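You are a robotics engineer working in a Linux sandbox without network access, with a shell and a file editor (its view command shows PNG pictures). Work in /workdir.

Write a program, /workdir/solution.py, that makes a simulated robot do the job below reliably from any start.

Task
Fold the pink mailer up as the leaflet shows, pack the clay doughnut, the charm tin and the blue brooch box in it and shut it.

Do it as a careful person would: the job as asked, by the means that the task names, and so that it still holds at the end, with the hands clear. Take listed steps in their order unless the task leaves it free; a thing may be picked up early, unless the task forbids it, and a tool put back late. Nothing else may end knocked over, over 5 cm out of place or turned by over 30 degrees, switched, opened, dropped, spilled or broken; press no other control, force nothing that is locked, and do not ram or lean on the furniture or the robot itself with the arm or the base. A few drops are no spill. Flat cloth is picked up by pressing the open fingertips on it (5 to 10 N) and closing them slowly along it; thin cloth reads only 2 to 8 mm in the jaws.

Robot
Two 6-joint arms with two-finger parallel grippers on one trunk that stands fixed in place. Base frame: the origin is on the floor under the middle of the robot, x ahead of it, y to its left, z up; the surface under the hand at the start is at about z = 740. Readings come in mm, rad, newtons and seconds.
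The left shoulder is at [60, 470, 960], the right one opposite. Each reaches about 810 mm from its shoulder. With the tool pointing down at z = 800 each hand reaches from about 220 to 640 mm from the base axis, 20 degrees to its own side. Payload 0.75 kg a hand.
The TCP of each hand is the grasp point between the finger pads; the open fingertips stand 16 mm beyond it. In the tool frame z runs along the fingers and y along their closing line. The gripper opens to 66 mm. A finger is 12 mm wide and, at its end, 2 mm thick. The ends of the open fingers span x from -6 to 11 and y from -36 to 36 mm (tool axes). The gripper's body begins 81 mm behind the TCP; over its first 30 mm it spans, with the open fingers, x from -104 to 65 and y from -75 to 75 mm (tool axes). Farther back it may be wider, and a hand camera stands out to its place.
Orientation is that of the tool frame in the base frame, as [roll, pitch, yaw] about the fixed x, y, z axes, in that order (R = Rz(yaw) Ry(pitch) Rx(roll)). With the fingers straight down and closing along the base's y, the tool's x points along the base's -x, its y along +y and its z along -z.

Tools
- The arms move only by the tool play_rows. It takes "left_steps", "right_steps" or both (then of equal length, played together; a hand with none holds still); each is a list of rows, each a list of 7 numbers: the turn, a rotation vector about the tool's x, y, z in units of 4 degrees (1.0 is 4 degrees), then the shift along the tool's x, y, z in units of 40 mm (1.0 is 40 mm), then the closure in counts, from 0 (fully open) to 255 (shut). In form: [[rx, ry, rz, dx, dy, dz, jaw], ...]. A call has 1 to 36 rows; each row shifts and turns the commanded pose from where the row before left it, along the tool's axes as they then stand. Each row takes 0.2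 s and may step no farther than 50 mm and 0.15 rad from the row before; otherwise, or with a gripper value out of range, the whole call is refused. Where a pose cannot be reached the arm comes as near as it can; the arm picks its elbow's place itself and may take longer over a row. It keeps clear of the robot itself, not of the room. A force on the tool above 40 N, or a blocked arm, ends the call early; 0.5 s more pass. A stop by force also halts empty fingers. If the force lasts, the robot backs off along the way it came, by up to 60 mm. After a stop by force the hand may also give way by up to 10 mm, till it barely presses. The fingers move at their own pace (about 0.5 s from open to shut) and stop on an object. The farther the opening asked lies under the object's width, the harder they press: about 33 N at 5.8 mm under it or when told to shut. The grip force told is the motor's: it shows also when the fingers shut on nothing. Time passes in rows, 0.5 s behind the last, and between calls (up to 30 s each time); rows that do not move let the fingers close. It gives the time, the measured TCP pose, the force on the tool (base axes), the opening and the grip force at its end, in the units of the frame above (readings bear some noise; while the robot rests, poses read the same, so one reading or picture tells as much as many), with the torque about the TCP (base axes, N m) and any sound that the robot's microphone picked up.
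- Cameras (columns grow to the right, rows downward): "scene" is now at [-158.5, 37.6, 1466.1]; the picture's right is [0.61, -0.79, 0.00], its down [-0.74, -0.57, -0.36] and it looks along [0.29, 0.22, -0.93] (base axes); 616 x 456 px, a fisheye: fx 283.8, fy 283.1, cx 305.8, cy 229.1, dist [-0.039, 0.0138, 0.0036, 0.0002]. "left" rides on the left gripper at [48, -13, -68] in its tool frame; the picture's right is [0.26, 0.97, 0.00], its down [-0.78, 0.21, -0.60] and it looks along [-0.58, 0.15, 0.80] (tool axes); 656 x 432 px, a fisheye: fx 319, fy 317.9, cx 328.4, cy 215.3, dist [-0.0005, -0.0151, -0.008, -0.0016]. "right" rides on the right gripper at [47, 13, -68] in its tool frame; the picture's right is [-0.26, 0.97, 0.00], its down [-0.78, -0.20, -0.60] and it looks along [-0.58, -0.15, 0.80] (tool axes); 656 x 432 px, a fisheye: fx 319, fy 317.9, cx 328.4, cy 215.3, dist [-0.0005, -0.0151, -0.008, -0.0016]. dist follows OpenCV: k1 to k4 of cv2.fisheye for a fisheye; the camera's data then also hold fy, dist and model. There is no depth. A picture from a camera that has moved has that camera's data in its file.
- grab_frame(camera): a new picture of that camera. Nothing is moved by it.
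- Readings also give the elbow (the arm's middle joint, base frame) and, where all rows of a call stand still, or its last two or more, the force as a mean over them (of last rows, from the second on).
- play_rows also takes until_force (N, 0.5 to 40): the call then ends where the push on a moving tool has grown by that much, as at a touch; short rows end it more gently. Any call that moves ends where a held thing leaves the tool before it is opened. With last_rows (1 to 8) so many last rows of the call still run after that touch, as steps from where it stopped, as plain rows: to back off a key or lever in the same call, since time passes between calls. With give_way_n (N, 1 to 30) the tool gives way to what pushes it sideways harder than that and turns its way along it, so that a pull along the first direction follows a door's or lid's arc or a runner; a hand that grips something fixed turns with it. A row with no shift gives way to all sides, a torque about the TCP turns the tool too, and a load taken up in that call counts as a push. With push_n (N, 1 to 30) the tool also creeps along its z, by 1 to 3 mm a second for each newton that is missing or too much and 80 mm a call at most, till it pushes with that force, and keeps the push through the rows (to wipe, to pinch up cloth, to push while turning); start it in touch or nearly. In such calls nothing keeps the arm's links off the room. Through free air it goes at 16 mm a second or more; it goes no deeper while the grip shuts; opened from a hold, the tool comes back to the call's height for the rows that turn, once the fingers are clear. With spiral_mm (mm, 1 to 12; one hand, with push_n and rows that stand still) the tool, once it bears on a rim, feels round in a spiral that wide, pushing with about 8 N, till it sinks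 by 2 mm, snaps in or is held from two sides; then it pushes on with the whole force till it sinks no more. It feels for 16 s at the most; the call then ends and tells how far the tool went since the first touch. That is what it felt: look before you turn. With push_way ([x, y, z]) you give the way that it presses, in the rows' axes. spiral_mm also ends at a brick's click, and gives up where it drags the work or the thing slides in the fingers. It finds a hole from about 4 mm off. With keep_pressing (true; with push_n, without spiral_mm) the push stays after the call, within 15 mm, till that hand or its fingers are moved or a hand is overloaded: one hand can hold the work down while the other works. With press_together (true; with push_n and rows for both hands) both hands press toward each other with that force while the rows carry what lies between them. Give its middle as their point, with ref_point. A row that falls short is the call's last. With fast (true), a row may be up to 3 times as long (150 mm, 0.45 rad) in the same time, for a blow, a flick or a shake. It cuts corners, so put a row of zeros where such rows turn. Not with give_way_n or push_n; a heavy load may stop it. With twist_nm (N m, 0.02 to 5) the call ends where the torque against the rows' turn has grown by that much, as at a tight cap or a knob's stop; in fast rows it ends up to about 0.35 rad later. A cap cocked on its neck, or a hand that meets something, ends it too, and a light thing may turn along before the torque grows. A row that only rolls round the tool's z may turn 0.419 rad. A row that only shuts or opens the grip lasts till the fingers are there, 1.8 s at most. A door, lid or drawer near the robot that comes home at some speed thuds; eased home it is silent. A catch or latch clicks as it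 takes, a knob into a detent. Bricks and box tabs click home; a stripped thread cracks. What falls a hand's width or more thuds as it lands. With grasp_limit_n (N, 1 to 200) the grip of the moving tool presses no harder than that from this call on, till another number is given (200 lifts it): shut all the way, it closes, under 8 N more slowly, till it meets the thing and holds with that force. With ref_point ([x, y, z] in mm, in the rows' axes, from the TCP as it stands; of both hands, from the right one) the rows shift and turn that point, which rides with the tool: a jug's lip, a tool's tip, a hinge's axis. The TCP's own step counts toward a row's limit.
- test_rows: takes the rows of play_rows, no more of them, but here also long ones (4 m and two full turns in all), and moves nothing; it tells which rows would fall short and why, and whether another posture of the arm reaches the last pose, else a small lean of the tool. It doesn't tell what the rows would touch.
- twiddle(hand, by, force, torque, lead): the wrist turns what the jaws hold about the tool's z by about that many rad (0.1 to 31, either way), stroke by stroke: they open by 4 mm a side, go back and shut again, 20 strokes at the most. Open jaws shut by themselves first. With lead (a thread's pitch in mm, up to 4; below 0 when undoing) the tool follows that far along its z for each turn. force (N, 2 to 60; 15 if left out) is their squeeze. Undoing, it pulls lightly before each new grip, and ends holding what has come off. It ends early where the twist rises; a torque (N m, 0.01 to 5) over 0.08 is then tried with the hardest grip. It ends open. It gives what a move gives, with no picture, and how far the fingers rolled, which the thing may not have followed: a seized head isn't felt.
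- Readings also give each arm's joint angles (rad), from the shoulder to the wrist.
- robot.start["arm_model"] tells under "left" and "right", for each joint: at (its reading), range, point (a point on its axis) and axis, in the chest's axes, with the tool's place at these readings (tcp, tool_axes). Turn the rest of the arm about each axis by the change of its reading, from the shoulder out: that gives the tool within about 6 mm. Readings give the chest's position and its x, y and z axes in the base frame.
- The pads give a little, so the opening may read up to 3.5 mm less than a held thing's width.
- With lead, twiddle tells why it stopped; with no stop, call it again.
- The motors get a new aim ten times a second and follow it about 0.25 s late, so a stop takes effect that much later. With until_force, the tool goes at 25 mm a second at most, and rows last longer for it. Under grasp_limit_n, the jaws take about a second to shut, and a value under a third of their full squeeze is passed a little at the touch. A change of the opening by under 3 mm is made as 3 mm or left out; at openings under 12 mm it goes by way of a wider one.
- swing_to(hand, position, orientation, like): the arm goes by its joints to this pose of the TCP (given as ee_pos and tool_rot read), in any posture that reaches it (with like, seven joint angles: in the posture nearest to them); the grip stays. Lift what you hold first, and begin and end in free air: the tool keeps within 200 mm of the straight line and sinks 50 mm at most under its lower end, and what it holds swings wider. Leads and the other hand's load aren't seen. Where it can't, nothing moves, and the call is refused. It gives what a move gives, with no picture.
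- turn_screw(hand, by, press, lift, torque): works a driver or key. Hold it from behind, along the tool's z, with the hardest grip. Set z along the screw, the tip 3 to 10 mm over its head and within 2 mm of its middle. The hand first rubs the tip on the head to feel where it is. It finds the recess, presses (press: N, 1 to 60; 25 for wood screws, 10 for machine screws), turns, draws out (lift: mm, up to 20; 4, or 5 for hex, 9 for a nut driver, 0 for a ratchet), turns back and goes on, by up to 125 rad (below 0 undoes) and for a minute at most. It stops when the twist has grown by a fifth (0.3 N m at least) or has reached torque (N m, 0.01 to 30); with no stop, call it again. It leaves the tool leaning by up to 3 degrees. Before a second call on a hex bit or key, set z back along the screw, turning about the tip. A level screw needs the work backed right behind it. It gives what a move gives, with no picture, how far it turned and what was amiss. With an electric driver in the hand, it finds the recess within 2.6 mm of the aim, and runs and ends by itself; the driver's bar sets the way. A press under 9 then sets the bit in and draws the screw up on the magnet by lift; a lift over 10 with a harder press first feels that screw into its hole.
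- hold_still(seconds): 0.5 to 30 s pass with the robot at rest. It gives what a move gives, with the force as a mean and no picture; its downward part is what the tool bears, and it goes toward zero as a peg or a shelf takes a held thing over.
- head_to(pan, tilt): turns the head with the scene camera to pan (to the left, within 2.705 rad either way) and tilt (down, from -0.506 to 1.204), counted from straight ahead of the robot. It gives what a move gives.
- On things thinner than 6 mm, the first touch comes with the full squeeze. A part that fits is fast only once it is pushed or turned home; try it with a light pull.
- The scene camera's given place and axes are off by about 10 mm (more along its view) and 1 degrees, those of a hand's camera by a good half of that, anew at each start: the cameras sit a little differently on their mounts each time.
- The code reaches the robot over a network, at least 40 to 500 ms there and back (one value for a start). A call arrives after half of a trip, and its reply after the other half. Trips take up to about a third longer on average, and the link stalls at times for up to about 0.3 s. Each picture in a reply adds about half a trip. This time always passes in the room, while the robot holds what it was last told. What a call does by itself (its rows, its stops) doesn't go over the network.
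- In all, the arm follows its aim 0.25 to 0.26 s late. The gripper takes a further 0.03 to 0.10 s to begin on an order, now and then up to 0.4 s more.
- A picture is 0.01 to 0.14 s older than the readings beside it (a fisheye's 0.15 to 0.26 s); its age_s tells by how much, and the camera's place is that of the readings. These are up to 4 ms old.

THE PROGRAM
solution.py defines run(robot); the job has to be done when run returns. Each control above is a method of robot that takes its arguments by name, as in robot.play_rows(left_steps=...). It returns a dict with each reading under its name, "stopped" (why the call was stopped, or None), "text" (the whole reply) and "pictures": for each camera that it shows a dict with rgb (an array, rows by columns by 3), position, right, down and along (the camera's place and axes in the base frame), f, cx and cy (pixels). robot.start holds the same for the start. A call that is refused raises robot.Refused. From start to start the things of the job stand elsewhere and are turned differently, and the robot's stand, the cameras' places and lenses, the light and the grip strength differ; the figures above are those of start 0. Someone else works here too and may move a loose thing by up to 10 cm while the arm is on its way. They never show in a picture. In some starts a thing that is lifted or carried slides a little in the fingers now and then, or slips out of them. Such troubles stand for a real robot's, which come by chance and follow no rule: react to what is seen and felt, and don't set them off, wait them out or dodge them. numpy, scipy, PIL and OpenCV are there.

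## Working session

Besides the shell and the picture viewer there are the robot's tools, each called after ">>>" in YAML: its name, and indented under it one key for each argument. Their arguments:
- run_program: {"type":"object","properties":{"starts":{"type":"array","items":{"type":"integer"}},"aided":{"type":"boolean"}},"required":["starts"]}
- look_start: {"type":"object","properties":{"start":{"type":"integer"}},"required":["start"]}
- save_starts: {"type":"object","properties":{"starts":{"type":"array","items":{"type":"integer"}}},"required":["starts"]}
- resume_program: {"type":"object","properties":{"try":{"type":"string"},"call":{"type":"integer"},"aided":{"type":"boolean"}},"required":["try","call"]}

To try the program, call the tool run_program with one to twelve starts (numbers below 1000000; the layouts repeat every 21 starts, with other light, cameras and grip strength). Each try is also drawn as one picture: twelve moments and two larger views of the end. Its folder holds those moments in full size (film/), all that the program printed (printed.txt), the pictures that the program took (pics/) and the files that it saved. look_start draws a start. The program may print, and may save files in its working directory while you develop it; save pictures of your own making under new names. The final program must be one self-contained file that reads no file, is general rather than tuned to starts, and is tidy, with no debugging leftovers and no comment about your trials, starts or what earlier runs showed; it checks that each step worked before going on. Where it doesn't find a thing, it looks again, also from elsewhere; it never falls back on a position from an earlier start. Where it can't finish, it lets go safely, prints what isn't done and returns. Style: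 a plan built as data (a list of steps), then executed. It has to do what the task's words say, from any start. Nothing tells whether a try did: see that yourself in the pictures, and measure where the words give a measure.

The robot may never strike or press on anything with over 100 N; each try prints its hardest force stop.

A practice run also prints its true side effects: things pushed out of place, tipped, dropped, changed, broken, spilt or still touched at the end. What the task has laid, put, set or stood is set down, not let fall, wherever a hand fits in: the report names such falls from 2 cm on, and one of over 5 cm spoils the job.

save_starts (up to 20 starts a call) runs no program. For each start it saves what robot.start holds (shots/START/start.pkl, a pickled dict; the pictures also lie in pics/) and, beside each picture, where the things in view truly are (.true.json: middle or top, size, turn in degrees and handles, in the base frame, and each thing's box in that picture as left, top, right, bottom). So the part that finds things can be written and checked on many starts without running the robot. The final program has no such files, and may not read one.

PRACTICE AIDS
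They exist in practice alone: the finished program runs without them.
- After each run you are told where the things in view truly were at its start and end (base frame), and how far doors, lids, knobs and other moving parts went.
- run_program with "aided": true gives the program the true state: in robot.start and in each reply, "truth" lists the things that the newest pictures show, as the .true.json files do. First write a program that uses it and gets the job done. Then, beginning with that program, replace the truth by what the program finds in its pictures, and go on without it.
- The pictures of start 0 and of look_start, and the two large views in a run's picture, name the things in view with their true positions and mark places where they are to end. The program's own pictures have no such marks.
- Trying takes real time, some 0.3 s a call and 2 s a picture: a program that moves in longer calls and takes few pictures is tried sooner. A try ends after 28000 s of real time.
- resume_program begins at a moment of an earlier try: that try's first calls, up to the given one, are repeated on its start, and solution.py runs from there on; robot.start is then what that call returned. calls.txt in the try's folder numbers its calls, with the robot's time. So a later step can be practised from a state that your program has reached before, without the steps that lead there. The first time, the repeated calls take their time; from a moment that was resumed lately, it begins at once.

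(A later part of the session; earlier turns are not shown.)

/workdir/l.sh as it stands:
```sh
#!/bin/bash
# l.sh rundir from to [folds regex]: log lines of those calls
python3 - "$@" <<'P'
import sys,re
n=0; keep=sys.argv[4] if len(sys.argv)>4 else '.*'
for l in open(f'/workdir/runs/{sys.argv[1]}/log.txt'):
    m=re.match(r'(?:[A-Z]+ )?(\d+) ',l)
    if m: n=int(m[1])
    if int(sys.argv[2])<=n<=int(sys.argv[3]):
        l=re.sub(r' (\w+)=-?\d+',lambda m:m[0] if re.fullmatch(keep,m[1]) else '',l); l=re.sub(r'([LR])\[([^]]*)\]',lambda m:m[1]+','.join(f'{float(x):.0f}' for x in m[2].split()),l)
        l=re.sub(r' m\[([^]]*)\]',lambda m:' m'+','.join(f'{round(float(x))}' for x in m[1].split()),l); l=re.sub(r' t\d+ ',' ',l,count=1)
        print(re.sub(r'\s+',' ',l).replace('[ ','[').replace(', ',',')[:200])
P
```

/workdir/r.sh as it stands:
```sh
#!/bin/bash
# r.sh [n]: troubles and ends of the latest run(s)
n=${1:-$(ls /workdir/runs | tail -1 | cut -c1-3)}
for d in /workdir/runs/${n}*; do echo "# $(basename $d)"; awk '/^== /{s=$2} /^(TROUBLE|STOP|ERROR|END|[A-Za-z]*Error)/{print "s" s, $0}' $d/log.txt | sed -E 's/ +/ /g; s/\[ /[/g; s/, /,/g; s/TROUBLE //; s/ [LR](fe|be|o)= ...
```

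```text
truly, at the start (base frame, mm): pink mailer middle [327.0, 283.0, 741.0], turned -103.0 degrees; clay doughnut middle [481.0, -114.0, 749.0], turned 54.0 degrees; pink mailer inside top [331.0, 282.0, 743.0], turned -103.0 degrees; charm tin middle [531.0, 20.0, 750.0], turned -35.0 degrees; blue brooch box middle [549.0, 101.0, 750.0], turned -83.0 degrees; pink mailer back wall middle [408.0, 265.0, 741.0], turned to -0.0 degrees (shut 90.0, open 0.0); pink mailer left back ear middle [431.0, 372.0, 741.0], turned to 0.0 degrees (shut 90.0, open 0.0); pink mailer left lid wing middle [510.0, 340.0, 741.0], turned to 0.0 degrees (shut 90.0, open 0.0); pink mailer lid middle [487.0, 247.0, 741.0], turned to -0.0 degrees (shut 90.0, open 0.0); pink mailer left outer wall middle [352.0, 395.0, 741.0], turned to -0.0 degrees (shut 90.0, open 0.0); pink mailer left wall top middle [359.0, 425.0, 741.0], turned to 0.0 degrees (shut 90.0, open 0.0); pink mailer left inner wall middle [366.0, 453.0, 741.0], turned to 0.0 degrees (shut 90.0, open 0.0); pink mailer tuck flap middle [563.0, 229.0, 741.0], turned to -0.0 degrees (shut 90.0, open 0.0); pink mailer right back ear middle [382.0, 158.0, 741.0], turned to 0.0 degrees (shut 90.0, open 0.0); pink mailer right lid wing middle [467.0, 153.0, 741.0], turned to 0.0 degrees (shut 90.0, open 0.0); pink mailer left front ear middle [272.0, 408.0, 741.0], turned to -0.0 degrees (shut 90.0, open 0.0)
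truly, at the end (base frame, mm): pink mailer right wall top middle [373.0, -38.0, 794.0], turned to 91.8 degrees (shut 90.0, open 0.0); pink mailer left wall top middle [362.0, 133.0, 794.0], turned to 92.7 degrees (shut 90.0, open 0.0); pink mailer right outer wall middle [373.0, -41.0, 768.0], turned to 89.5 degrees (shut 90.0, open 0.0); pink mailer right inner wall middle [373.0, -34.0, 768.0], turned to 87.4 degrees (shut 90.0, open 0.0); pink mailer right lid wing middle [373.0, -28.0, 773.0], turned to 94.4 degrees (shut 90.0, open 0.0); pink mailer left outer wall middle [362.0, 136.0, 768.0], turned to 89.5 degrees (shut 90.0, open 0.0); pink mailer left inner wall middle [363.0, 129.0, 768.0], turned to 86.6 degrees (shut 90.0, open 0.0); pink mailer left lid wing middle [363.0, 123.0, 773.0], turned to 93.4 degrees (shut 90.0, open 0.0); pink mailer lid middle [368.0, 48.0, 792.0], turned to 91.3 degrees (shut 90.0, open 0.0); pink mailer front wall middle [311.0, 44.0, 768.0], turned to 89.3 degrees (shut 90.0, open 0.0); pink mailer back wall middle [424.0, 51.0, 768.0], turned to 91.2 degrees (shut 90.0, open 0.0); mailer leaflet middle [746.0, 308.0, 873.0], turned -85.0 degrees
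truly, parts that move: pink mailer back wall turns from 90 (shut) to 0 (open) degrees: -0 at the start, -0 to 140.4 on the way, 91.2 at the end; pink mailer left back ear turns from 90 (shut) to 0 (open) degrees: 0 at the start, -9.8 to 142.1 on the way, 89.5 at the end; pink mailer left lid wing turns from 90 (shut) to 0 (open) degrees: 0 at the start, -1.8 to 159.3 on the way, 93.4 at the end; pink mailer lid turns from 90 (shut) to 0 (open) degrees: -0 at the start, -3.6 to 91.3 on the way, 91.3 at the end; pink mailer left outer wall turns from 90 (shut) to 0 (open) degrees: -0 at the start, -3.6 to 90.5 on the way, 89.5 at the end; pink mailer left wall top turns from 90 (shut) to 0 (open) degrees: 0 at the start, 0 to 98.2 on the way, 92.7 at the end; pink mailer left inner wall turns from 90 (shut) to 0 (open) degrees: 0 at the start, 0 to 105.6 on the way, 86.6 at the end; pink mailer tuck flap turns from 90 (shut) to 0 (open) degrees: -0 at the start, -0 to 123 on the way, 88.3 at the end

start 63: the program ran to its end; ended at 1133 s after 577 calls; force stops 0; side effects: none; picture: runs/056_start63/film.png
truly, at the start (base frame, mm): pink mailer middle [255.0, 162.0, 741.0], turned -64.0 degrees; clay doughnut middle [548.0, -23.0, 749.0], turned -55.0 degrees; pink mailer inside top [259.0, 164.0, 743.0], turned -64.0 degrees; charm tin middle [440.0, -124.0, 750.0], turned -17.0 degrees; blue brooch box middle [478.0, 368.0, 750.0], turned 169.0 degrees; pink mailer left lid wing middle [363.0, 320.0, 741.0], turned to 0.0 degrees (shut 90.0, open 0.0); pink mailer lid middle [403.0, 233.0, 741.0], turned to -0.0 degrees (shut 90.0, open 0.0); pink mailer tuck flap middle [473.0, 266.0, 741.0], turned to -0.0 degrees (shut 90.0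, open 0.0); pink mailer right inner wall middle [330.0, 5.0, 741.0], turned to 0.0 degrees (shut 90.0, open 0.0); pink mailer right wall top middle [318.0, 31.0, 741.0], turned to 0.0 degrees (shut 90.0, open 0.0); pink mailer left back ear middle [281.0, 296.0, 741.0], turned to 0.0 degrees (shut 90.0, open 0.0); pink mailer right front ear middle [229.0, 28.0, 741.0], turned to -0.0 degrees (shut 90.0, open 0.0); pink mailer right outer wall middle [305.0, 58.0, 741.0], turned to -0.0 degrees (shut 90.0, open 0.0); pink mailer back wall middle [330.0, 198.0, 741.0], turned to -0.0 degrees (shut 90.0, open 0.0); pink mailer right lid wing middle [446.0, 147.0, 741.0], turned to 0.0 degrees (shut 90.0, open 0.0); pink mailer right back ear middle [376.0, 98.0, 741.0], turned to 0.0 degrees (shut 90.0, open 0.0)
truly, at the end (base frame, mm): pink mailer right wall top middle [372.0, -39.0, 794.0], turned to 92.5 degrees (shut 90.0, open 0.0); pink mailer right outer wall middle [372.0, -43.0, 768.0], turned to 89.5 degrees (shut 90.0, open 0.0); pink mailer right inner wall middle [372.0, -35.0, 768.0], turned to 86.7 degrees (shut 90.0, open 0.0); pink mailer right lid wing middle [372.0, -31.0, 773.0], turned to 90.6 degrees (shut 90.0, open 0.0); pink mailer left wall top middle [368.0, 131.0, 794.0], turned to 92.7 degrees (shut 90.0, open 0.0); pink mailer left outer wall middle [368.0, 134.0, 768.0], turned to 89.5 degrees (shut 90.0, open 0.0); pink mailer left inner wall middle [368.0, 127.0, 768.0], turned to 86.5 degrees (shut 90.0, open 0.0); pink mailer left lid wing middle [368.0, 121.0, 773.0], turned to 94.3 degrees (shut 90.0, open 0.0); pink mailer lid middle [371.0, 46.0, 792.0], turned to 91.5 degrees (shut 90.0, open 0.0); pink mailer front wall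 middle [313.0, 44.0, 768.0], turned to 89.4 degrees (shut 90.0, open 0.0); pink mailer back wall middle [426.0, 47.0, 768.0], turned to 90.9 degrees (shut 90.0, open 0.0); mailer leaflet middle [718.0, 281.0, 873.0], turned -88.0 degrees
truly, parts that move: pink mailer left lid wing turns from 90 (shut) to 0 (open) degrees: 0 at the start, 0 to 161 on the way, 94.3 at the end; pink mailer lid turns from 90 (shut) to 0 (open) degrees: -0 at the start, -1.5 to 91.5 on the way, 91.5 at the end; pink mailer tuck flap turns from 90 (shut) to 0 (open) degrees: -0 at the start, -0.2 to 117.1 on the way, 88 at the end; pink mailer right inner wall turns from 90 (shut) to 0 (open) degrees: 0 at the start, 0 to 106.3 on the way, 86.7 at the end; pink mailer right wall top turns from 90 (shut) to 0 (open) degrees: 0 at the start, -0.1 to 99.4 on the way, 92.5 at the end; pink mailer left back ear turns from 90 (shut) to 0 (open) degrees: 0 at the start, -5.2 to 140 on the way, 89.5 at the end; pink mailer right front ear turns from 90 (shut) to 0 (open) degrees: -0 at the start, -0.9 to 154.6 on the way, 89.5 at the end; pink mailer right outer wall turns from 90 (shut) to 0 (open) degrees: -0 at the start, -0 to 90.5 on the way, 89.5 at the end

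start 65: the program ran to its end; ended at 963 s after 563 calls; force stops 0; side effects: none; picture: runs/056_start65/film.png
truly, at the start (base frame, mm): pink mailer middle [320.0, 82.0, 741.0], turned -74.0 degrees; clay doughnut middle [543.0, -78.0, 749.0], turned -144.0 degrees; pink mailer inside top [324.0, 83.0, 743.0], turned -74.0 degrees; charm tin middle [456.0, -53.0, 750.0], turned -109.0 degrees; blue brooch box middle [542.0, 415.0, 750.0], turned 47.0 degrees; pink mailer right outer wall middle [351.0, -29.0, 741.0], turned to -0.0 degrees (shut 90.0, open 0.0); pink mailer right wall top middle [359.0, -58.0, 741.0], turned to 0.0 degrees (shut 90.0, open 0.0); pink mailer right inner wall middle [367.0, -86.0, 741.0], turned to 0.0 degrees (shut 90.0, open 0.0); pink mailer right front ear middle [271.0, -46.0, 741.0], turned to -0.0 degrees (shut 90.0, open 0.0); pink mailer right back ear middle [429.0, -2.0, 741.0], turned to 0.0 degrees (shut 90.0, open 0.0); pink mailer front wall middle [241.0, 59.0, 741.0], turned to 0.0 degrees (shut 90.0, open 0.0); pink mailer back wall middle [400.0, 104.0, 741.0], turned to -0.0 degrees (shut 90.0, open 0.0); pink mailer right lid wing middle [506.0, 34.0, 741.0], turned to 0.0 degrees (shut 90.0, open 0.0); pink mailer lid middle [479.0, 126.0, 741.0], turned to -0.0 degrees (shut 90.0, open 0.0); pink mailer left lid wing middle [454.0, 219.0, 741.0], turned to 0.0 degrees (shut 90.0, open 0.0); pink mailer left back ear middle [369.0, 209.0, 741.0], turned to 0.0 degrees (shut 90.0, open 0.0)
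truly, at the end (base frame, mm): pink mailer right wall top middle [371.0, -36.0, 794.0], turned to 92.0 degrees (shut 90.0, open 0.0); pink mailer right outer wall middle [371.0, -39.0, 768.0], turned to 89.5 degrees (shut 90.0, open 0.0); pink mailer left wall top middle [367.0, 135.0, 795.0], turned to 89.3 degrees (shut 90.0, open 0.0); pink mailer right inner wall middle [371.0, -32.0, 768.0], turned to 87.3 degrees (shut 90.0, open 0.0); pink mailer right lid wing middle [371.0, -26.0, 773.0], turned to 93.2 degrees (shut 90.0, open 0.0); pink mailer left outer wall middle [367.0, 138.0, 768.0], turned to 89.5 degrees (shut 90.0, open 0.0); pink mailer left inner wall middle [367.0, 131.0, 769.0], turned to 89.9 degrees (shut 90.0, open 0.0); pink mailer left lid wing middle [368.0, 126.0, 773.0], turned to 91.1 degrees (shut 90.0, open 0.0); pink mailer lid middle [370.0, 50.0, 792.0], turned to 91.5 degrees (shut 90.0, open 0.0); pink mailer front wall middle [312.0, 49.0, 768.0], turned to 89.4 degrees (shut 90.0, open 0.0); mailer leaflet middle [733.0, 189.0, 873.0], turned -78.0 degrees
truly, parts that move: pink mailer right outer wall turns from 90 (shut) to 0 (open) degrees: -0 at the start, -0 to 90.6 on the way, 89.5 at the end; pink mailer right wall top turns from 90 (shut) to 0 (open) degrees: 0 at the start, -0.1 to 99 on the way, 92 at the end; pink mailer right inner wall turns from 90 (shut) to 0 (open) degrees: 0 at the start, 0 to 111 on the way, 87.3 at the end; pink mailer right front ear turns from 90 (shut) to 0 (open) degrees: -0 at the start, -6.3 to 152.6 on the way, 89.5 at the end; pink mailer right back ear turns from 90 (shut) to 0 (open) degrees: 0 at the start, -0.9 to 165.2 on the way, 89.5 at the end; pink mailer front wall turns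 from 90 (shut) to 0 (open) degrees: 0 at the start, 0 to 139.1 on the way, 89.4 at the end; pink mailer back wall turns from 90 (shut) to 0 (open) degrees: -0 at the start, -0 to 138.6 on the way, 90.9 at the end; pink mailer right lid wing turns from 90 (shut) to 0 (open) degrees: 0 at the start, -3 to 159 on the way, 93.2 at the end
```

```bash
cd /workdir && rm -rf /tmp/src_056 && cp -r src /tmp/src_056 && ./r.sh
```

```text
# 056_start43
s15 367 fold_ear:30 the right front ear does not stay in | M[379,-7,741]a-1 front=88 back=88 Lt=93 Li=87
s23 512 bring:8 the clay doughnut has slipped out of the fingers | M[380,48,741]a0 front=90 back=90 lid=1 tuck=58 Lw=93 Lt=92 Rw=92 Rt=93 Ri=87
s24 567 bring:8 the charm tin has slipped out of the fingers | M[380,48,741]a0 front=90 back=90 lid=1 tuck=58 Lw=93 Lt=92 Rw=92 Rt=93 Ri=87
s24 599 bring:8 the charm tin has slipped out of the fingers | M[380,48,741]a0 front=90 back=90 lid=1 tuck=58 Lw=93 Lt=92 Rw=92 Rt=93 Ri=87
s26 END t1366 M[369,55,741]a2 front=89 back=91 lid=91 Lw=93 Lt=93 Li=86 Rw=92 Rt=93 Ri=87 clay do[36,-7,12]t180 charm t[-8,-43,13]t0 blue br[-13,29,13]t0 real 1785 cpu 66
# 056_start53
s26 END t1064 M[368,59,741]a0 front=89 back=91 lid=92 tuck=88 Lw=94 Lt=93 Li=87 Rt=92 Ri=87 clay do[32,-6,12]t0 charm t[-16,-36,13]t0 blue br[-18,28,13]t0 real 1460 cpu 56
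# 056_start55
s24 457 pick_up:16 the charm tin has been moved | M[373,50,741]a2 front=90 lid=1 tuck=58 Lw=95 Lt=89 Li=90 Rw=93 Rt=93 Ri=87
s26 END t966 M[379,55,741]a2 front=89 back=91 lid=92 Lw=95 Lt=89 Li=90 Rt=93 Ri=87 clay do[30,3,12]t0 charm t[-18,-32,13]t0 blue br[-21,30,13]t0 real 1337 cpu 49
# 056_start56
s24 STOP inject ch:in:0.55
s24 485 bring:10 the charm tin has slipped out of the fingers | M[369,47,741]a2 front=90 back=90 lid=1 Lt=92 Li=87 Rw=94
s26 END t1109 M[368,48,741]a5 front=89 back=91 lid=92 Lw=94 Lt=93 Li=86 clay do[34,-2,12]t0 charm t[-11,-35,13]t0 blue br[-14,31,13]t0 real 1507 cpu 50
# 056_start57
s13 STOP inject openL
s26 END t954 M[368,58,741]a1 front=89 lid=92 tuck=88 Lw=93 Lt=91 Li=88 Rt=91 Ri=88 clay do[26,2,12]t0 charm t[-21,-29,13]t0 blue br[-21,32,13]t0 real 1339 cpu 47
# 056_start58
s15 362 fold_ear:30 the right front ear does not stay in | M[370,-6,742]a-2 front=88 back=88 Lt=94 Li=87 Rw=-1
s15 392 fold_ear:30 the right front ear does not stay in | M[370,-6,742]a-2 front=88 back=88 Lt=92 Li=88 Rw=-1
s15 422 fold_ear:30 the right front ear does not stay in | M[369,-5,742]a-2 front=88 back=88 Lt=92 Li=89 Rw=-1
s15 453 fold_ear:30 the right front ear does not stay in | M[369,-6,741]a-3 front=88 back=88 Lt=91 Li=90 Rw=-1
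s15 END t870 M[369,-6,741]a-3 Lt=89 Li=90 Rfe=101 Rbe=97 Rw=-1 clay do[154,-437,9]t0 charm t[58,-390,10]t0 blue br[133,388,10]t0 real 1164 cpu 49
# 056_start59
s26 STOP inject catch
s26 END t936 M[355,53,741]a3 front=89 back=91 lid=91 Lw=92 Lt=92 Li=87 Rt=92 Ri=87 clay do[14,1,12]t0 charm t[-33,-27,13]t0 blue br[-33,29,13]t0 real 1311 cpu 49
# 056_start60
s26 STOP inject release
s26 534 pinch_tuck:5 injected | M[367,51,741]a2 front=90 back=92 lid=56 tuck=113 Lw=95 Lt=92 Li=88 Rw=93 Rt=93
s26 561 pinch_tuck:23 the fingers have slipped off the tuck flap | M[368,60,741]a3 front=90 back=91 lid=44 tuck=81 Lw=95 Lt=92 Li=88 Rw=93 Rt=93
s26 585 pinch_tuck:23 the fingers have slipped off the tuck flap | M[379,62,741]a2 front=90 back=91 lid=45 tuck=82 Lw=95 Lt=92 Li=88 Rw=93 Rt=93
s26 609 pinch_tuck:23 the fingers have slipped off the tuck flap | M[391,64,741]a2 front=90 back=91 lid=44 tuck=81 Lw=95 Lt=92 Li=88 Rw=93 Rt=93
s26 END t1154 M[390,65,741]a2 front=90 back=91 lid=29 tuck=68 Lw=95 Lt=92 Li=88 Rw=93 clay do[27,0,12]t0 charm t[-23,-30,13]t0 blue br[-20,31,13]t0 real 1534 cpu 54
# 056_start61
s1 38 pick_up:16 the clay doughnut has been moved | M[290,93,741]a7 
s26 STOP inject outside
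s26 564 pinch_tuck:5 injected | M[368,57,741]a1 front=90 lid=73 tuck=102 Lw=95 Lt=90 Li=90 Rw=94 Rt=92
s26 END t1041 M[365,59,741]a1 front=89 lid=91 tuck=88 Lw=95 Lt=90 Li=90 Rw=94 Rt=92 Ri=87 clay do[29,0,12]t0 charm t[-14,-31,13]t0 blue br[-19,32,13]t0 real 1427 cpu 58
# 056_start62
s26 END t995 M[374,43,741]a3 front=89 back=91 lid=91 Lw=93 Lt=93 Li=87 Rw=94 Rt=92 Ri=87 clay do[40,-14,12]t0 charm t[-8,-44,13]t0 blue br[-14,22,13]t0 real 1407 cpu 56
# 056_start63
s26 END t1125 M[370,46,741]a1 front=89 back=91 lid=92 Lw=94 Lt=93 Li=86 Rw=91 Rt=92 Ri=87 clay do[25,-2,12]t0 charm t[-21,-32,13]t0 blue br[-21,29,13]t0 real 1534 cpu 58
# 056_start65
s26 END t960 M[369,50,741]a1 front=89 lid=92 Lw=91 Lt=89 Li=90 Rw=93 Rt=92 Ri=87 clay do[28,-3,12]t0 charm t[-23,-40,13]t0 blue br[-18,29,13]t0 real 1398 cpu 53
```

```bash
cd /workdir && ./l.sh 056_start58 340 395 'Rfe|Rbe|Ro'; ./l.sh 056_start43 360 372 'Rfe|Rbe|Ro'
```

```text
340 pinch_wall:11 L-24,85,24 m0,0,0 F[-2 6 2] w34.0 M[370,-6,741]a-1 
341 pinch_wall:13 L-24,85,24 m1,0,-1 F[1 -2 17] w8.2 M[371,-6,742]a-1 
342 fold_ear:18 R24,-176,78 m-1,-1,-2 F[1 0 2] w0.0 M[371,-6,742]a-1 Ro=1 
LOOK 343 fold_ear:19 r 250/289~1.5 err [3.3 -0.2 -0.2] 
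344 fold_ear:20 R38,-121,35 m-1,-1,-1 F[-4 -2 3] w0.0 M[371,-6,742]a-1 Rfe=84 Rbe=82 Ro=1 
345 fold_ear:23 R40,-52,26 m2,0,2 F[-5 -3 4] w0.0 M[371,-6,742]a-1 Rfe=84 Rbe=163 Ro=1 
346 fold_ear:24 M[371,-6,741]a-1 Rfe=84 Rbe=164 Ro=1 
347 fold_ear:26 R18,-84,16 m0,1,2 F[4 3 -6] w0.0 M[371,-6,742]a-1 Rfe=84 Rbe=97 Ro=1 
348 fold_ear:27 R15,-150,67 m-1,0,-1 F[4 2 -4] w0.0 M[371,-6,742]a-1 Rbe=97 Ro=1 
349 fold_ear:28 R0,-179,95 m0,1,0 F[4 3 -4] w0.0 M[371,-6,742]a-1 
LOOK 350 fold_ear:29 r 242/276~1.5 err [2.9 -0.3 -0.1] 
== 15 square the right front ear (call 350,t669) M[371,-6,742]a-1 
351 fold_ear:18 R-26,-176,80 m-1,-1,0 F[1 0 3] w0.0 M[371,-6,742]a-1 Rfe=84 Ro=1 
LOOK 352 fold_ear:19 r 222/266~1.5 err [3.1 -0.4 -0.2] 
353 fold_ear:20 R-41,-120,35 m-1,0,-1 F[3 1 1] w0.0 M[371,-6,742]a-1 Rfe=84 Rbe=97 Ro=1 
354 fold_ear:23 R-37,-51,26 m-4,3,2 F[-2 -4 3] w0.0 M[370,-6,741]a-1 Rfe=167 Rbe=97 Ro=1 
355 fold_ear:24 M[370,-6,741]a-2 Rfe=167 Rbe=97 Ro=1 
356 fold_ear:26 R-20,-88,14 m-2,0,0 F[1 1 3] w0.0 M[370,-6,742]a-2 Rfe=100 Rbe=97 Ro=1 
357 fold_ear:27 R-16,-150,69 m0,0,1 F[4 2 -6] w0.0 M[370,-6,741]a-2 Rfe=100 Ro=1 
358 fold_ear:28 R1,-179,97 m1,1,2 F[0 0 -5] w0.0 M[370,-6,741]a-2 
LOOK 359 fold_ear:29 r 247/275~1.5 err [2.4 -0.6 -0.3] 
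LOOK 360 fold_ear:30 lrs 742/874~0.7 err [3.7 -0.4 -0.5] 
TROUBLE 362 fold_ear:30 the right front ear does not stay in | M[370,-6,742]a-2 
363 withdraw:9 R4,-180,98 m3,0,3 F[1 0 -3] w0.0 M[370,-6,742]a-2 
364 withdraw:12 R-7,-228,152 m-1,0,0 F[4 2 -3] w0.0 M[370,-6,742]a-2 Rfe=100 
365 recover:5 R-7,-229,153 m0,-1,0 F[6 1 -3] w0.0 M[370,-6,742]a-2 Rfe=100 
366 withdraw:9 L-25,86,23 m0,0,-2 F[-2 4 0] w24.4 M[370,-6,741]a-2 Rfe=100 
367 withdraw:12 L-49,86,99 m0,0,0 F[3 -6 -3] w24.4 M[370,-6,741]a-2 
368 recover:5 L-50,85,150 m-1,-1,0 F[2 -1 -4] w24.4 M[370,-6,741]a-2 
369 send:7 M[370,-6,741]a-2 Rfe=100 Rbe=97 Ro=1 
370 send:7 M[370,-6,741]a-2 Rfe=100 Rbe=97 Ro=1 
372 review:8 L-50,206,189 m1,-1,-1 F[-4 4 0] w66.0 R-36,-211,189 m0,2,-1 F[-3 -3 -1] w66.0 M[370,-6,741]a-2 Rfe=100 Rbe=97 Ro=1 
LOOK 373 review:10 lrs 1374/1577~0.8 err [3.5 -0.8 -0.5] Rfe=-103 
376 pinch_wall:7 L-30,170,129 m0,0,-1 F[1 0 2] w34.0 M[370,-6,741]a-2 
377 pinch_wall:8 L-25,84,92 m0,-1,2 F[-4 7 0] w34.0 M[370,-6,741]a-2 Rfe=100 
LOOK 378 pinch_wall:9 l 245/297~1.1 err [3.8 0. -0.5] Rfe=-103 
379 pinch_wall:10 L-26,85,25 m-1,0,0 F[0 -1 2] w34.0 M[370,-6,741]a-2 Rfe=100 Rbe=97 
380 pinch_wall:13 L-25,85,25 m0,0,0 F[1 -2 19] w8.2 M[370,-6,742]a-2 Rfe=100 Rbe=97 
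381 fold_ear:18 R-71,-174,79 m-1,1,-1 F[0 0 2] w0.0 M[370,-6,742]a-2 Rfe=100 
LOOK 382 fold_ear:19 r 392/462~1.6 err [3.6 1. -0.4] Rfe=-102 
383 fold_ear:20 R-81,-124,35 m0,-1,-1 F[-2 -2 2] w0.0 M[370,-6,742]a-2 Rfe=100 
384 fold_ear:23 R-36,-51,24 m-3,3,0 F[-1 -5 4] w0.0 M[370,-6,741]a-2 Rfe=167 Rbe=97 
385 fold_ear:24 M[370,-6,741]a-2 Rfe=167 Rbe=97 
386 fold_ear:26 R-19,-88,13 m-1,0,-1 F[0 1 2] w0.0 M[370,-6,742]a-2 Rfe=100 Rbe=97 
387 fold_ear:27 R-16,-150,68 m0,0,0 F[4 3 -6] w0.0 M[370,-6,742]a-2 Rfe=100 Rbe=97 
388 fold_ear:28 R2,-180,95 m2,0,0 F[0 0 -5] w0.0 M[370,-6,742]a-2 
LOOK 389 fold_ear:29 r 246/286~1.5 err [3.4 -0.5 -0.3] 
LOOK 390 fold_ear:30 lrs 766/893~0.7 err [4.3 -0.7 -0.4] 
TROUBLE 392 fold_ear:30 the right front ear does not stay in | M[370,-6,742]a-2 
393 withdraw:9 R4,-178,96 m2,0,1 F[2 -1 -3] w0.0 M[370,-6,742]a-2 
394 withdraw:12 R-8,-228,152 m-1,0,-1 F[4 2 -4] w0.0 M[370,-6,742]a-2 Rfe=100 
395 recover:5 R-8,-228,152 m-1,0,0 F[-1 1 -2] w0.0 M[370,-6,742]a-2 Rfe=100 
360 fold_ear:24 M[379,-7,741]a-1 Rfe=167 Rbe=96 Ro=1 
361 fold_ear:26 R-19,-88,14 m0,-1,0 F[1 1 2] w0.0 M[379,-7,741]a-1 Rfe=100 Rbe=96 Ro=1 
362 fold_ear:27 R-15,-150,69 m1,0,1 F[5 3 -5] w0.0 M[379,-7,741]a-1 Rfe=100 Ro=1 
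363 fold_ear:28 R0,-179,95 m0,1,0 F[0 0 -4] w0.0 M[379,-7,741]a-1 
LOOK 364 fold_ear:29 r 165/192~1.6 err [-7.1 1.3 0.2] 
LOOK 365 fold_ear:30 lrs 688/876~0.7 err [-7. 1.1 0.3] 
TROUBLE 367 fold_ear:30 the right front ear does not stay in | M[379,-7,741]a-1 
368 withdraw:9 R5,-178,97 m2,2,2 F[1 1 -4] w0.0 M[379,-7,741]a-1 
369 withdraw:12 R-5,-228,153 m0,0,0 F[6 3 -4] w0.0 M[379,-7,741]a-1 Rfe=100 
370 recover:5 R-6,-228,154 m-1,1,1 F[1 1 2] w0.0 M[379,-7,741]a-1 Rfe=100 
371 withdraw:9 L-23,86,26 m-2,3,0 F[-1 1 -2] w24.5 M[379,-7,741]a-1 Rfe=100 
372 withdraw:12 L-46,82,99 m-1,0,0 F[2 -6 -4] w24.5 M[379,-7,741]a-1 
```

```bash
cd /workdir && ./l.sh 056_start56 480 530 none
```

```text
480 shut_gently:3 R116,-506,4 m-2,-1,-3 F[1 0 3] w42.8 M[369,47,741]a2 
481 pick_up:19 R120,-505,41 m0,-1,0 F[0 0 -5] w42.8 HELD(-5.8 -2. -6.2) M[369,47,741]a2 
482 bring:8 R-46,-190,79 m-1,0,-1 F[3 6 -4] w42.8 HELD( 0.5 -0.1 -3.8) M[369,47,741]a2 
LOOK 483 bring:9 rs 825/916~1.2 err [-3.5 1.2 0.1] 
STOP inject ch:in:0.55 
485 bring:10 R-19,-30,37 m-1,0,1 F[-4 -8 1] w0.0 M[369,47,741]a2 
TROUBLE 485 bring:10 the charm tin has slipped out of the fingers | M[369,47,741]a2 
486 withdraw:9 L-95,355,256 m-1,1,0 F[-3 1 -1] w65.9 M[369,47,741]a2 
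487 recover:5 L-95,352,255 m0,-2,0 F[-4 0 -2] w65.9 M[369,47,741]a2 
488 shut_gently:3 R-18,-30,37 m0,0,1 F[-5 -10 2] w0.0 M[369,47,741]a2 
489 withdraw:9 R-18,-30,37 m0,0,1 F[-5 -8 1] w0.0 M[369,47,741]a2 
490 withdraw:12 R-25,-29,115 m0,1,1 F[0 3 -4] w0.0 M[374,46,741]a3 
491 recover:5 R-24,-29,150 m0,1,2 F[1 1 -4] w0.0 M[374,46,741]a3 
492 send:7 M[374,46,741]a3 
494 review:8 L-29,211,190 m0,0,0 F[-4 3 -1] w65.9 R-42,-210,188 m0,-1,-2 F[-4 -3 0] w65.7 M[374,46,741]a3 
LOOK 495 review:10 lrs 1500/1675~0.9 err [-2.9 -0.4 0.3] 
498 pack:4 L-46,189,100 m0,-1,0 F[1 0 3] w65.9 M[374,46,741]a3 
499 look_inside:3 L-63,-1,93 m-1,-1,1 F[-1 6 2] w65.9 M[374,46,741]a3 
FIND 500 look_inside:6 charm t c2.0 true [354.0,-8.0,753.0] -84.0 0 [-2.9 -0.9] 84 0.89; 
501 look_inside:3 L-62,-1,93 m0,-1,1 F[0 -3 2] w65.9 M[374,46,741]a3 
FIND 502 look_inside:6 clay do c2.0 true [403.0,48.0,752.0] 69.0 0 [-1.9 1.1] -69 0.85; 
FIND 502 look_inside:6 charm t c2.0 true [354.0,-8.0,753.0] -84.0 0 [-2.9 -0.9] 84 0.89; 
503 pack:16 L-43,189,101 m2,-1,1 F[3 -5 -1] w65.9 M[374,46,741]a3 
504 pack:18 R-45,-190,99 m0,0,-1 F[0 1 2] w65.7 M[374,46,741]a3 
505 shove:3 L1,170,131 m1,0,1 F[-5 0 2] w39.9 M[374,46,741]a3 
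506 shove:4 L-26,79,65 m0,-1,1 F[-3 3 3] w13.9 M[374,46,741]a3 
507 shove:6 L-26,76,59 m1,-4,6 F[-7 8 25] w14.7 M[374,47,741]a3 
508 shove:7 R-23,-52,36 m1,0,0 F[-6 -11 1] w0.0 M[374,47,741]a3 
509 shove:8 R-17,-29,24 m1,1,2 F[5 12 -3] w0.0 M[374,47,741]a3 
510 shove:10 R-21,-31,85 m0,-1,1 F[4 9 -3] w0.0 M[374,47,741]a3 
511 let_go:6 L-29,79,98 m-3,-1,0 F[2 -2 -6] w13.9 M[373,47,741]a3 
512 let_go:9 L-40,180,128 m1,0,0 F[5 -2 -4] w13.9 M[373,47,741]a3 
513 stand_by:2 L-30,215,139 m0,0,-1 F[1 -1 -4] w65.5 M[373,47,741]a3 
514 look_inside:3 R-62,1,92 m0,1,0 F[-2 -8 0] w0.0 M[373,47,741]a3 
FIND 515 look_inside:6 clay do c2.0 true [403.0,50.0,752.0] 69.0 0 [-3.9 -0.9] -69 0.84; 
FIND 515 look_inside:6 charm t c2.0 true [359.0,17.0,753.0] -84.0 0 [-3.9 0.1] 84 0.91; 
516 pack:21 R-18,-29,7 m0,-2,-3 F[-3 -5 2] w52.7 M[373,47,741]a3 
517 pack:22 R-18,-29,7 m0,-2,-3 F[1 1 -4] w52.7 M[373,47,741]a3 
518 pack:22 R-16,-25,12 m2,2,2 F[1 1 -4] w52.7 M[373,47,741]a3 
519 pack:22 R-18,-26,11 m0,0,1 F[1 0 -4] w52.7 M[373,47,741]a3 
520 shut_gently:3 R-17,-24,14 m0,3,4 F[7 11 -1] w43.0 M[373,47,741]a3 
521 shut_gently:3 R-17,-24,14 m0,3,4 F[6 10 0] w43.0 M[373,47,741]a3 
522 pack:23 R-18,-28,38 m0,2,2 F[-6 -9 1] w43.0 HELD( 3.2 -0. 0.9) M[373,47,741]a3 
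523 set_down:1 R-18,-29,20 m0,1,0 F[1 2 2] w43.0 HELD( 2.9 -0.1 0.6) M[373,47,741]a3 
524 set_down:3 R-17,-29,11 m1,1,1 F[-3 -6 6] w43.3 HELD( 3.2 -0.1 -1.5) M[373,47,741]a3 
525 set_down:6 R-18,-32,6 m0,-2,-4 F[1 2 1] w52.1 M[372,45,741]a4 
526 put_in:4 R-22,-30,84 m0,0,0 F[3 4 -2] w52.1 M[372,45,741]a4 
527 pack:25 R-44,-189,101 m1,1,1 F[2 7 -3] w52.1 M[372,45,741]a4 
== 25 pack the blue brooch box (call 527,t1018) M[372,45,741]a4 
528 send:7 M[372,45,741]a4 
529 pick_up:8 L165,344,107 m0,1,0 F[-7 1 1] w65.5 M[372,45,741]a4 
FIND 530 look_closely:4 blue br c3.0 true [521.0,400.0,750.0] 31.0 0 [-4. 0.] 4 0.89; 
FIND 530 look_closely:5 blue br c1.5 true [521.0,400.0,750.0] 31.0 0 [-4. 0.] -1 0.93; 
```

```bash
cd /workdir && ./l.sh 055_start54 478 512 none | cut -c1-130; grep -h "inject\|slipped" runs/055_*/log.txt | cut -c1-90
```

```text
478 look_inside:3 L-61,-1,93 m1,-1,1 F[1 -2 2] w65.7 M[365,44,741]a2 
FIND 479 look_inside:6 clay do c2.0 true [350.0,48.0,752.0] 28.0 0 [4.1 4.1] -28 0.85; 
480 shove:3 R1,-170,127 m1,0,-3 F[-1 0 2] w39.9 M[365,44,741]a2 
481 shove:4 R-26,-79,63 m0,1,-1 F[-3 -4 3] w14.1 M[365,44,741]a2 
482 shove:6 R-24,-76,59 m2,4,6 F[-8 -11 25] w14.7 M[365,43,741]a3 
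483 shove:7 L-15,6,36 m0,1,0 F[-4 7 1] w0.0 M[366,43,741]a3 
484 shove:8 L25,-2,22 m-3,-2,0 F[1 -1 3] w0.0 M[366,43,741]a3 
485 shove:10 L-21,0,84 m0,0,0 F[3 -9 -4] w0.0 M[366,44,741]a3 
486 let_go:6 R-28,-78,98 m-2,1,0 F[5 4 -4] w14.1 M[366,43,741]a3 
487 let_go:9 R-40,-179,128 m0,1,0 F[5 4 -4] w14.1 M[366,43,741]a3 
488 stand_by:2 R-29,-214,142 m1,1,2 F[0 0 -3] w66.0 M[366,43,741]a3 
489 look_inside:3 L-62,1,93 m0,1,1 F[3 -7 -4] w0.0 M[366,43,741]a3 
FIND 490 look_inside:6 clay do c2.0 true [378.0,44.0,752.0] 28.0 0 [4.1 4.1] -28 0.88; 
491 shove:3 R1,-171,129 m1,-1,-1 F[1 2 3] w39.9 M[366,43,741]a3 
492 shove:4 R-27,-80,63 m-1,0,-1 F[-4 -4 3] w13.8 M[366,43,741]a3 
493 shove:6 R-26,-77,59 m0,3,6 F[-8 -10 23] w14.7 M[366,42,741]a3 
494 shove:7 L12,0,35 m0,1,-1 F[-4 8 1] w0.0 M[366,42,741]a3 
495 shove:8 L26,-0,18 m-2,0,-4 F[2 -4 1] w0.0 M[366,43,741]a3 
496 shove:10 L-20,-1,83 m1,-1,-1 F[4 -8 -3] w0.0 M[366,43,741]a3 
497 let_go:6 R-28,-79,98 m-2,1,0 F[4 3 -4] w13.8 M[366,43,741]a3 
498 let_go:9 R-38,-179,129 m3,1,1 F[4 3 -4] w13.8 M[366,43,741]a3 
499 stand_by:2 R-30,-217,140 m0,-2,0 F[0 0 -5] w66.0 M[366,43,741]a3 
500 look_inside:3 L-62,-0,93 m0,0,1 F[3 -8 -4] w0.0 M[366,43,741]a3 
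FIND 501 look_inside:6 clay do c2.0 true [388.0,44.0,752.0] 27.0 0 [4.1 4.1] -27 0.82; 
502 pack:21 L22,-1,10 m0,0,0 F[-3 6 3] w48.6 M[366,43,741]a3 
503 shut_gently:3 L22,-3,9 m1,-2,-1 F[-2 2 2] w39.3 M[366,43,741]a3 
504 shut_gently:3 L23,-3,9 m1,-2,-1 F[-2 2 2] w39.3 M[366,43,741]a3 
505 set_down:1 L28,1,20 m0,1,0 F[5 -7 -4] w39.3 HELD(-2.9 3.9 -5. ) M[366,43,741]a3 
506 set_down:3 L28,-0,9 m0,0,-1 F[-1 2 5] w39.3 HELD(-3.1 3.9 -5.1) M[366,43,741]a3 
507 set_down:6 L27,1,7 m-1,1,-3 F[-2 3 2] w48.3 M[366,43,741]a3 
508 put_in:4 L-21,-0,84 m0,0,0 F[4 -8 -4] w48.3 M[366,43,741]a3 
509 pack:24 L-46,190,98 m-2,0,-2 F[3 -6 -3] w48.3 M[366,43,741]a3 
== 24 pack the charm tin (call 509,t1002) M[366,43,741]a3 
510 send:7 M[366,43,741]a3 
511 pick_up:8 R100,-501,107 m0,1,0 F[-7 -1 0] w66.0 M[366,43,741]a3 
FIND 512 look_closely:4 charm t c3.0 true [487.0,-456.0,750.0] 49.0 0 [11. 4.] -49 0.86; 
FIND 512 look_closely:5 charm t c1.5 true [487.0,-456.0,750.0] 49.0 0 [9.5 5.5] -49 0.93; 
STOP inject openL
STOP inject ch:in:0.55
TROUBLE 533 bring:10 the charm tin has slipped out of the fingers | M[371, 50, 741]a1 fron
STOP inject ch:set_aside:0.4
TROUBLE 62 set_aside:8 the charm tin has slipped out of the fingers | M[251, 25, 741]a15 
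STOP inject bl:in:0.3
TROUBLE 548 bring:10 the blue brooch box has slipped out of the fingers | M[376, 53, 741]a
STOP inject loose
STOP inject bl:bring:0.7
TROUBLE 495 bring:8 the blue brooch box has slipped out of the fingers | M[372, 56, 741]a2
STOP inject openL
STOP inject ch:in:0.55
TROUBLE 479 bring:10 the charm tin has slipped out of the fingers | M[372, 54, 741]a2 fron
TROUBLE 63 pick_up:19 the charm tin has slipped out of the fingers | M[352, 174, 741]a5 
STOP inject loose
STOP inject bl:bring:0.7
TROUBLE 525 bring:8 the blue brooch box has slipped out of the fingers | M[371, 51, 741]a2
STOP inject ch:set_aside:0.4
TROUBLE 45 set_aside:8 the charm tin has slipped out of the fingers | M[318, 175, 741]a-32
STOP inject bl:in:0.3
TROUBLE 533 bring:10 the blue brooch box has slipped out of the fingers | M[367, 44, 741]a
STOP inject ch:set_aside:0.4
TROUBLE 44 set_aside:8 the charm tin has slipped out of the fingers | M[427, 168, 741]a30 
STOP inject bl:in:0.3
TROUBLE 528 bring:10 the blue brooch box has slipped out of the fingers | M[370, 48, 741]a
STOP inject openL
STOP inject cl:in:0.75
TROUBLE 462 bring:10 the clay doughnut has slipped out of the fingers | M[365, 46, 741]a2 
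TROUBLE 522 bring:8 the charm tin has slipped out of the fingers | M[366, 43, 741]a3 front
STOP inject outside
```

```bash
cd /workdir && cat src/c_watch.py; cat dev/look.py; python3 dev/look.py 056_start58:359; python3 dev/look.py 056_start58:360
```

```text
# ---------------------------------------------------------------- fitting the folded mailer to pictures

def moved_by(name):
    return [name] + moved_by(PANELS[name][0]) if name in CREASES else []


def panel_map():
    """For each mm of the flat blank the index of its panel, or -1."""
    places = np.stack(np.meshgrid(np.arange(-299.5, 300), np.arange(-299.5, 300), indexing="ij"), -1)
    return np.max([np.where(within(panel[3], places), n, -1) for n, panel in enumerate(PANELS.values())], axis=0)


PANEL_MAP = panel_map()
MOVES = np.array([[crease in moved_by(name) for crease in CREASES] for name in PANELS])
RIM_PANEL = np.concatenate([np.full(len(RIMS[name][0]), n) for n, name in enumerate(PANELS)])
RIM_POINT, RIM_NORMAL, RIM_CUT = (np.concatenate(part) for part in zip(*RIMS.values()))
CREASE_POINT = np.array([(*PANELS[name][1], CARD / 2, 1) for name in CREASES])
CREASE_AXIS = np.array([PANELS[name][2] for name in CREASES])


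class Mailer:
    """The mailer's place on the table and its crease angles in degrees."""

    def __init__(self, place, folds):
        self.place, self.folds = place, {name: folds.get(name, 0.0) for name in CREASES}
        self.frames = place @ np.array(list(panel_frames(folds).values()))

    def changed(self, change):
        """Shifted by two mm, turned and folded on by the degrees that follow."""
        return Mailer(on_table(*(self.place[:2, 3] + change[:2]), heading(self.place) + change[2]),
                      {name: self.folds[name] + more for name, more in zip(CREASES, change[3:])})

    def flattened(self, point):
        """A point of the room as it lies to each panel."""
        return np.einsum("pi,pij->pj", point - self.frames[:, :3, 3], self.frames[:, :3, :3])

    def depth(self, origin, rays):
        """How far each ray goes before it meets card."""
        starts, ways = self.flattened(origin)[:, None], rays @ self.frames[:, :3, :3]
        nearest = np.full(len(rays), np.inf)
        for face in (0, CARD):
            length = (face - starts[..., 2]) / (ways[..., 2] + 1e-9)
            cell = np.clip(starts[..., :2] + length[..., None] * ways[..., :2] + 300, 0, 599).astype(int)
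            hit = (length > 0) & (PANEL_MAP[cell[..., 0], cell[..., 1]] == np.arange(len(PANELS))[:, None])
            nearest = np.minimum(nearest, np.where(hit, length, np.inf).min(0))
        return nearest

    def leverage(self, points, panels, ways):
        """How far points of these panels move along these ways for each unit of change."""
        pivots = np.einsum("cij,cj->ci", self.frames[1:, :3], CREASE_POINT)
        axes = np.einsum("cij,cj->ci", self.frames[1:, :3, :3], CREASE_AXIS)
        folding = (np.cross(points, ways) @ axes.T - ways @ np.cross(axes, pivots).T) * MOVES[panels]
        turning = np.cross(points - self.place[:3, 3], ways)[:, 2]
        return np.c_[ways[:, :2], np.radians(turning), np.radians(folding)]


class View:
    """A picture, the pose of its camera with its spread in mm and mrad, and how pink each pixel is."""

    def __init__(self, picture, eye, spread, hidden_by=()):
        self.picture, self.eye, self.spread = picture, eye, np.repeat(spread, 3)
        light, pink = picture.rgb.max(-1), pinkness(picture.rgb)
        clear = (light > 0.27 * np.percentile(light, 90)).astype(np.uint8)
        for points in hidden_by:
            hull = cv2.convexHull(picture.project(eye, points).round().astype(np.int32))
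            cv2.fillConvexPoly(clear, hull, 0)
            cv2.polylines(clear, [hull], True, 0, 7)
        neutral = np.median(np.r_[pink[(clear > 0) & (pink < 0.1)], 0])
        glare = picture.rgb[..., :2].min(-1) > max(0.85 * light.max(), 200)
        self.layers = np.dstack([np.clip((pink - neutral - 0.03) / 0.11, 0, 1), clear, rose(picture.rgb), glare])
        self.layers = self.layers.astype(np.float32)

    def edges(self, mailer, eye, spread):
        """For the rim points that should show: leverage and reach in pixels, whether an edge is found, its offset."""
        picture, origin = self.picture, eye[:3, 3]
        facing = np.sign(mailer.flattened(origin)[RIM_PANEL, 2] - CARD / 2)[:, None]
        axes = mailer.frames[RIM_PANEL, :3, :3]
        outward, up = np.einsum("nij,nj->ni", axes, RIM_NORMAL), axes[:, :, 2] * facing * CARD / 2
        middles = np.einsum("nij,nj->ni", axes, RIM_POINT - Z * CARD / 2) + mailer.frames[RIM_PANEL, :3, 3]
        tangents = unit(np.cross(up, outward))
        sideways = unit(np.cross(middles - origin, tangents)) * CARD / 2
        points = middles + np.where(RIM_CUT[:, None], up, sideways)
        pixels, across = picture.across(eye, points, tangents, sideways)
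        n = np.flatnonzero(((pixels > 0) & (pixels < picture.rgb.shape[1::-1])).all(1) & ~behind_deck(origin, points))
        n = n[mailer.depth(origin, unit(points[n] - origin)) > np.linalg.norm(points[n] - origin, axis=1) - 5]
        points, pixels, across, up = points[n], pixels[n], across[n], up[n]
        ways = ((picture.project(eye, points[:, None] + np.eye(3) / 10) - pixels[:, None]) * across[:, None]).sum(2) * 10
        leverage = np.c_[mailer.leverage(points, RIM_PANEL[n], ways), -ways @ eye[:3, :3],
                         np.cross(ways, points - origin) @ eye[:3, :3] / 1000]
        reach = np.clip(np.linalg.norm(leverage * spread, axis=1), 1.2, 45)
        step = np.maximum(reach / 5, 0.8)
        inside, near, beyond = (np.isfinite(mailer.depth(origin, picture.rays(eye, pixels + across * d[:, None])))
                                for d in (-2.5 * step, step + 1, 2.5 * step + 1))
        fluted = RIM_CUT[n] & (-2 * (up * ways).sum(1) > 2.5 * step + 0.5)
        steps = np.arange(-15, 16)
        lines = pixels[:, None] + (across * step[:, None])[:, None] * steps[:, None]
        pink, clear, tint, glare = np.moveaxis(sample(self.layers, lines), -1, 0)
        shows = inside & (fluted | ~(near | beyond)) & (clear[:, 12:18].min(1) > 0.5)
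        fall = np.maximum(pink[:, :-4] - pink[:, 4:], 0) * (np.minimum(clear[:, :-4], clear[:, 4:]) > 0.5)
        best = (fall ** 2 * np.exp(-0.25 * (steps[2:-2] * (step / reach)[:, None]) ** 2)).argmax(1)
        weight = np.maximum(tint[:, 1:-3] - tint[:, 3:-1], 0) ** 2 * (np.abs(steps[2:-2] + 13 - best[:, None]) <= 2)
        offset = step * (weight * steps[2:-2]).sum(1) / (weight.sum(1) + 1e-9)
        found = (fall[np.arange(len(n)), best] > 0.4) & (np.abs(offset) < 2.5 * reach) & (weight.sum(1) > 4)
        shows &= found | (glare[:, 9:13].mean(1) < 0.5)
        self.last = pixels[shows], found[shows]
        return leverage[shows], reach[shows], found[shows], offset[shows]


class Fit:
    """The mailer that best matches some views, from a guess and the spread of its place and creases."""

    def __init__(self, views, guess, spread):
        size = len(spread)
        spread = np.concatenate([spread] + [view.spread for view in views])
        change = np.zeros(len(spread))
        for narrowing in (1, 1, 0.7, 0.5, 0.35, 0.25, 0.17, 0.12, 0.08, 0.05):
            mailer, parts, expected = guess.changed(change), [], 0
            for k, view in enumerate(views):
                own = np.r_[:size, size + 6 * k:size + 6 * k + 6]
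                eye = view.eye @ nudge(change[own[size:]])
                leverage, reach, found, offset = view.edges(mailer, eye, narrowing * spread[own])
                rows = np.zeros((len(found), len(spread)))
                rows[:, own] = leverage
                noise = np.hypot(0.5, 0.35 * np.linalg.norm(leverage[:, size:size + 3], axis=1))
                parts.append((rows[found], offset[found], np.maximum(noise, reach / 4)[found]))
                expected += len(found)
            rows, offset, noise = (np.concatenate(part) for part in zip(*parts))
            wanted, weight = offset + rows @ change, np.ones(len(offset))
            for _ in range(6):
                weighted = rows.T * (weight / (3 * noise) ** 2)
                covariance = np.linalg.inv(weighted @ rows + np.diag(spread ** -2.0))
                change = covariance @ weighted @ wanted
                weight = 1 / (1 + ((rows @ change - wanted) / (1.5 * noise)) ** 2)
        self.mailer, self.doubt = guess.changed(change), np.sqrt(np.diag(covariance))[:size]
        self.eye_nudges = change[size:].reshape(-1, 6)
        self.score = weight.sum() - 0.62 * expected + sum(min(angle + 8, 0) for angle in self.mailer.folds.values())
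        self.sound = self.score > 8 and self.doubt[:2].max() < 3
        self.passable = self.sound or weight.sum() > max(0.53 * expected, 200)
        self.support = weight.sum(), expected


"""look.py rundir:call ... : replay a look, printing every Fit tried"""
import sys; exec(open('/workdir/dev/lib.py').read())
def load(d,n):
    R={r[0]:r for r in pickle.load(open(f'/workdir/runs/{d}/rec.pkl','rb'))}; job=revive(pickle.load(open(f'/workdir/runs/{d}/looks.pkl','rb'))[n]); V={}
    k=n
    while k in R and R[k][1]=='grab_frame' and R[k][2]['camera'] not in V:
        c=R[k][2]['camera']; p=R[k][3]['pictures'][c]; job.rig.picture=lambda c,p=p:Picture({**p,'rgb':cv2.imdecode(p['rgb'],1)}); V[c]=_view(job,c); k+=1
    f={}
    for j in sorted(R):
        if j<k: f.update({TN[t['name'][12:]]:t['now'] for t in R[j][3].get('truth') or [] if 'now' in t})
    return job,V,f
if __name__=='__main__':
  for a in sys.argv[1:]:
    d,n=a.split(':'); job,V,f=load(d,int(n)); F0=Fit
    def Fit(v,g,s):
        x=F0(v,g,s); print(f'  {x.score:.0f}',x.support[1],'from',fmt({c:g.folds[c]-f[c] for c in f},5),'-> err',fmt({c:x.mailer.folds[c]-f[c] for c in f},2.5)); return x
    print(a,list(V),fmt({c:s for c,s in job.spreads.items() if s>1})); _fit(job,V.values(),job.place); Fit=F0
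056_start58:359 ['right', 'left'] lid=2 tuck=2 Lw=2 Rfe=12 Rbe=5 Rw=2 Ro=2 Rt=2 Ri=2
  116 465 from Rfe=-10 -> err Lt=-4 Li=3 Rfe=-10
  117 460 from Rfe=-40 -> err Lt=-4 Li=3 Rfe=-40
  115 463 from Rfe=-70 -> err Lt=-4 Li=3 Rfe=-70
  122 451 from Rfe=-100 -> err Lt=-4 Li=3 Rfe=-100
056_start58:360 ['left', 'right', 'scene'] lid=2 tuck=2 Lw=2 Rfe=12 Rbe=5 Rw=2 Ro=2 Rt=2 Ri=2
  195 869 from Rfe=-100 -> err Lt=-4 Li=3 Rfe=-104
  187 864 from Rfe=-40 -> err Lt=-4 Li=3 Rfe=-40
  185 867 from Rfe=-70 -> err Lt=-4 Li=3 Rfe=-70
  194 868 from Rfe=-100 -> err Lt=-4 Li=3 Rfe=-104
```

```bash
cd /workdir && cat dev/pics.py | head -20; python3 dev/look.py 056_start58:373; python3 dev/pics.py /tmp/a.png 3 0.8 056_start58:360,361,362,373,374,375
```

```text
"""pics.py out cols scale dir:call ..."""
import sys,pickle,cv2,numpy as np
out,cols,sc=sys.argv[1],int(sys.argv[2]),float(sys.argv[3]); I=[]; C={}
for a in sys.argv[4:]:
    d,cs=a.split(':')
    if d not in C: C[d]={r[0]:r for r in pickle.load(open(f'/workdir/runs/{d}/rec.pkl','rb'))}
    for c in cs.split(','):
        for cam,p in C[d][int(c)][3]['pictures'].items():
            im=cv2.imdecode(p['rgb'],1)[...,::-1]
            if cam!='scene': im=im[::-1,::-1]
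            im=cv2.resize(np.ascontiguousarray(im),(int(656*sc),int(432*sc)),interpolation=cv2.INTER_AREA); cv2.putText(im,f'{d[9:]}:{c}',(3,14),0,0.5,(0,255,255),1); I.append(im)
I+=[I[0]*0]*(-len(I)%cols)
cv2.imwrite(out,np.vstack([np.hstack(I[i:i+cols]) for i in range(0,len(I),cols)]))
056_start58:373 ['left', 'right', 'scene'] lid=2 tuck=2 Lw=2 Rfe=12 Rbe=5 Rw=2 Ro=2 Rt=2 Ri=2
  377 1568 from Rfe=-103 -> err Lt=-3 Li=3 Rfe=-103
  380 1602 from Rfe=-10 -> err Lt=-3 Li=3 Rfe=-10
  374 1602 from Rfe=-40 -> err Lt=-3 Li=3 Rfe=-40
  375 1596 from Rfe=-70 -> err Lt=-3 Li=3 Rfe=-61
  375 1571 from Rfe=-100 -> err Lt=-3 Li=3 Rfe=-103
```

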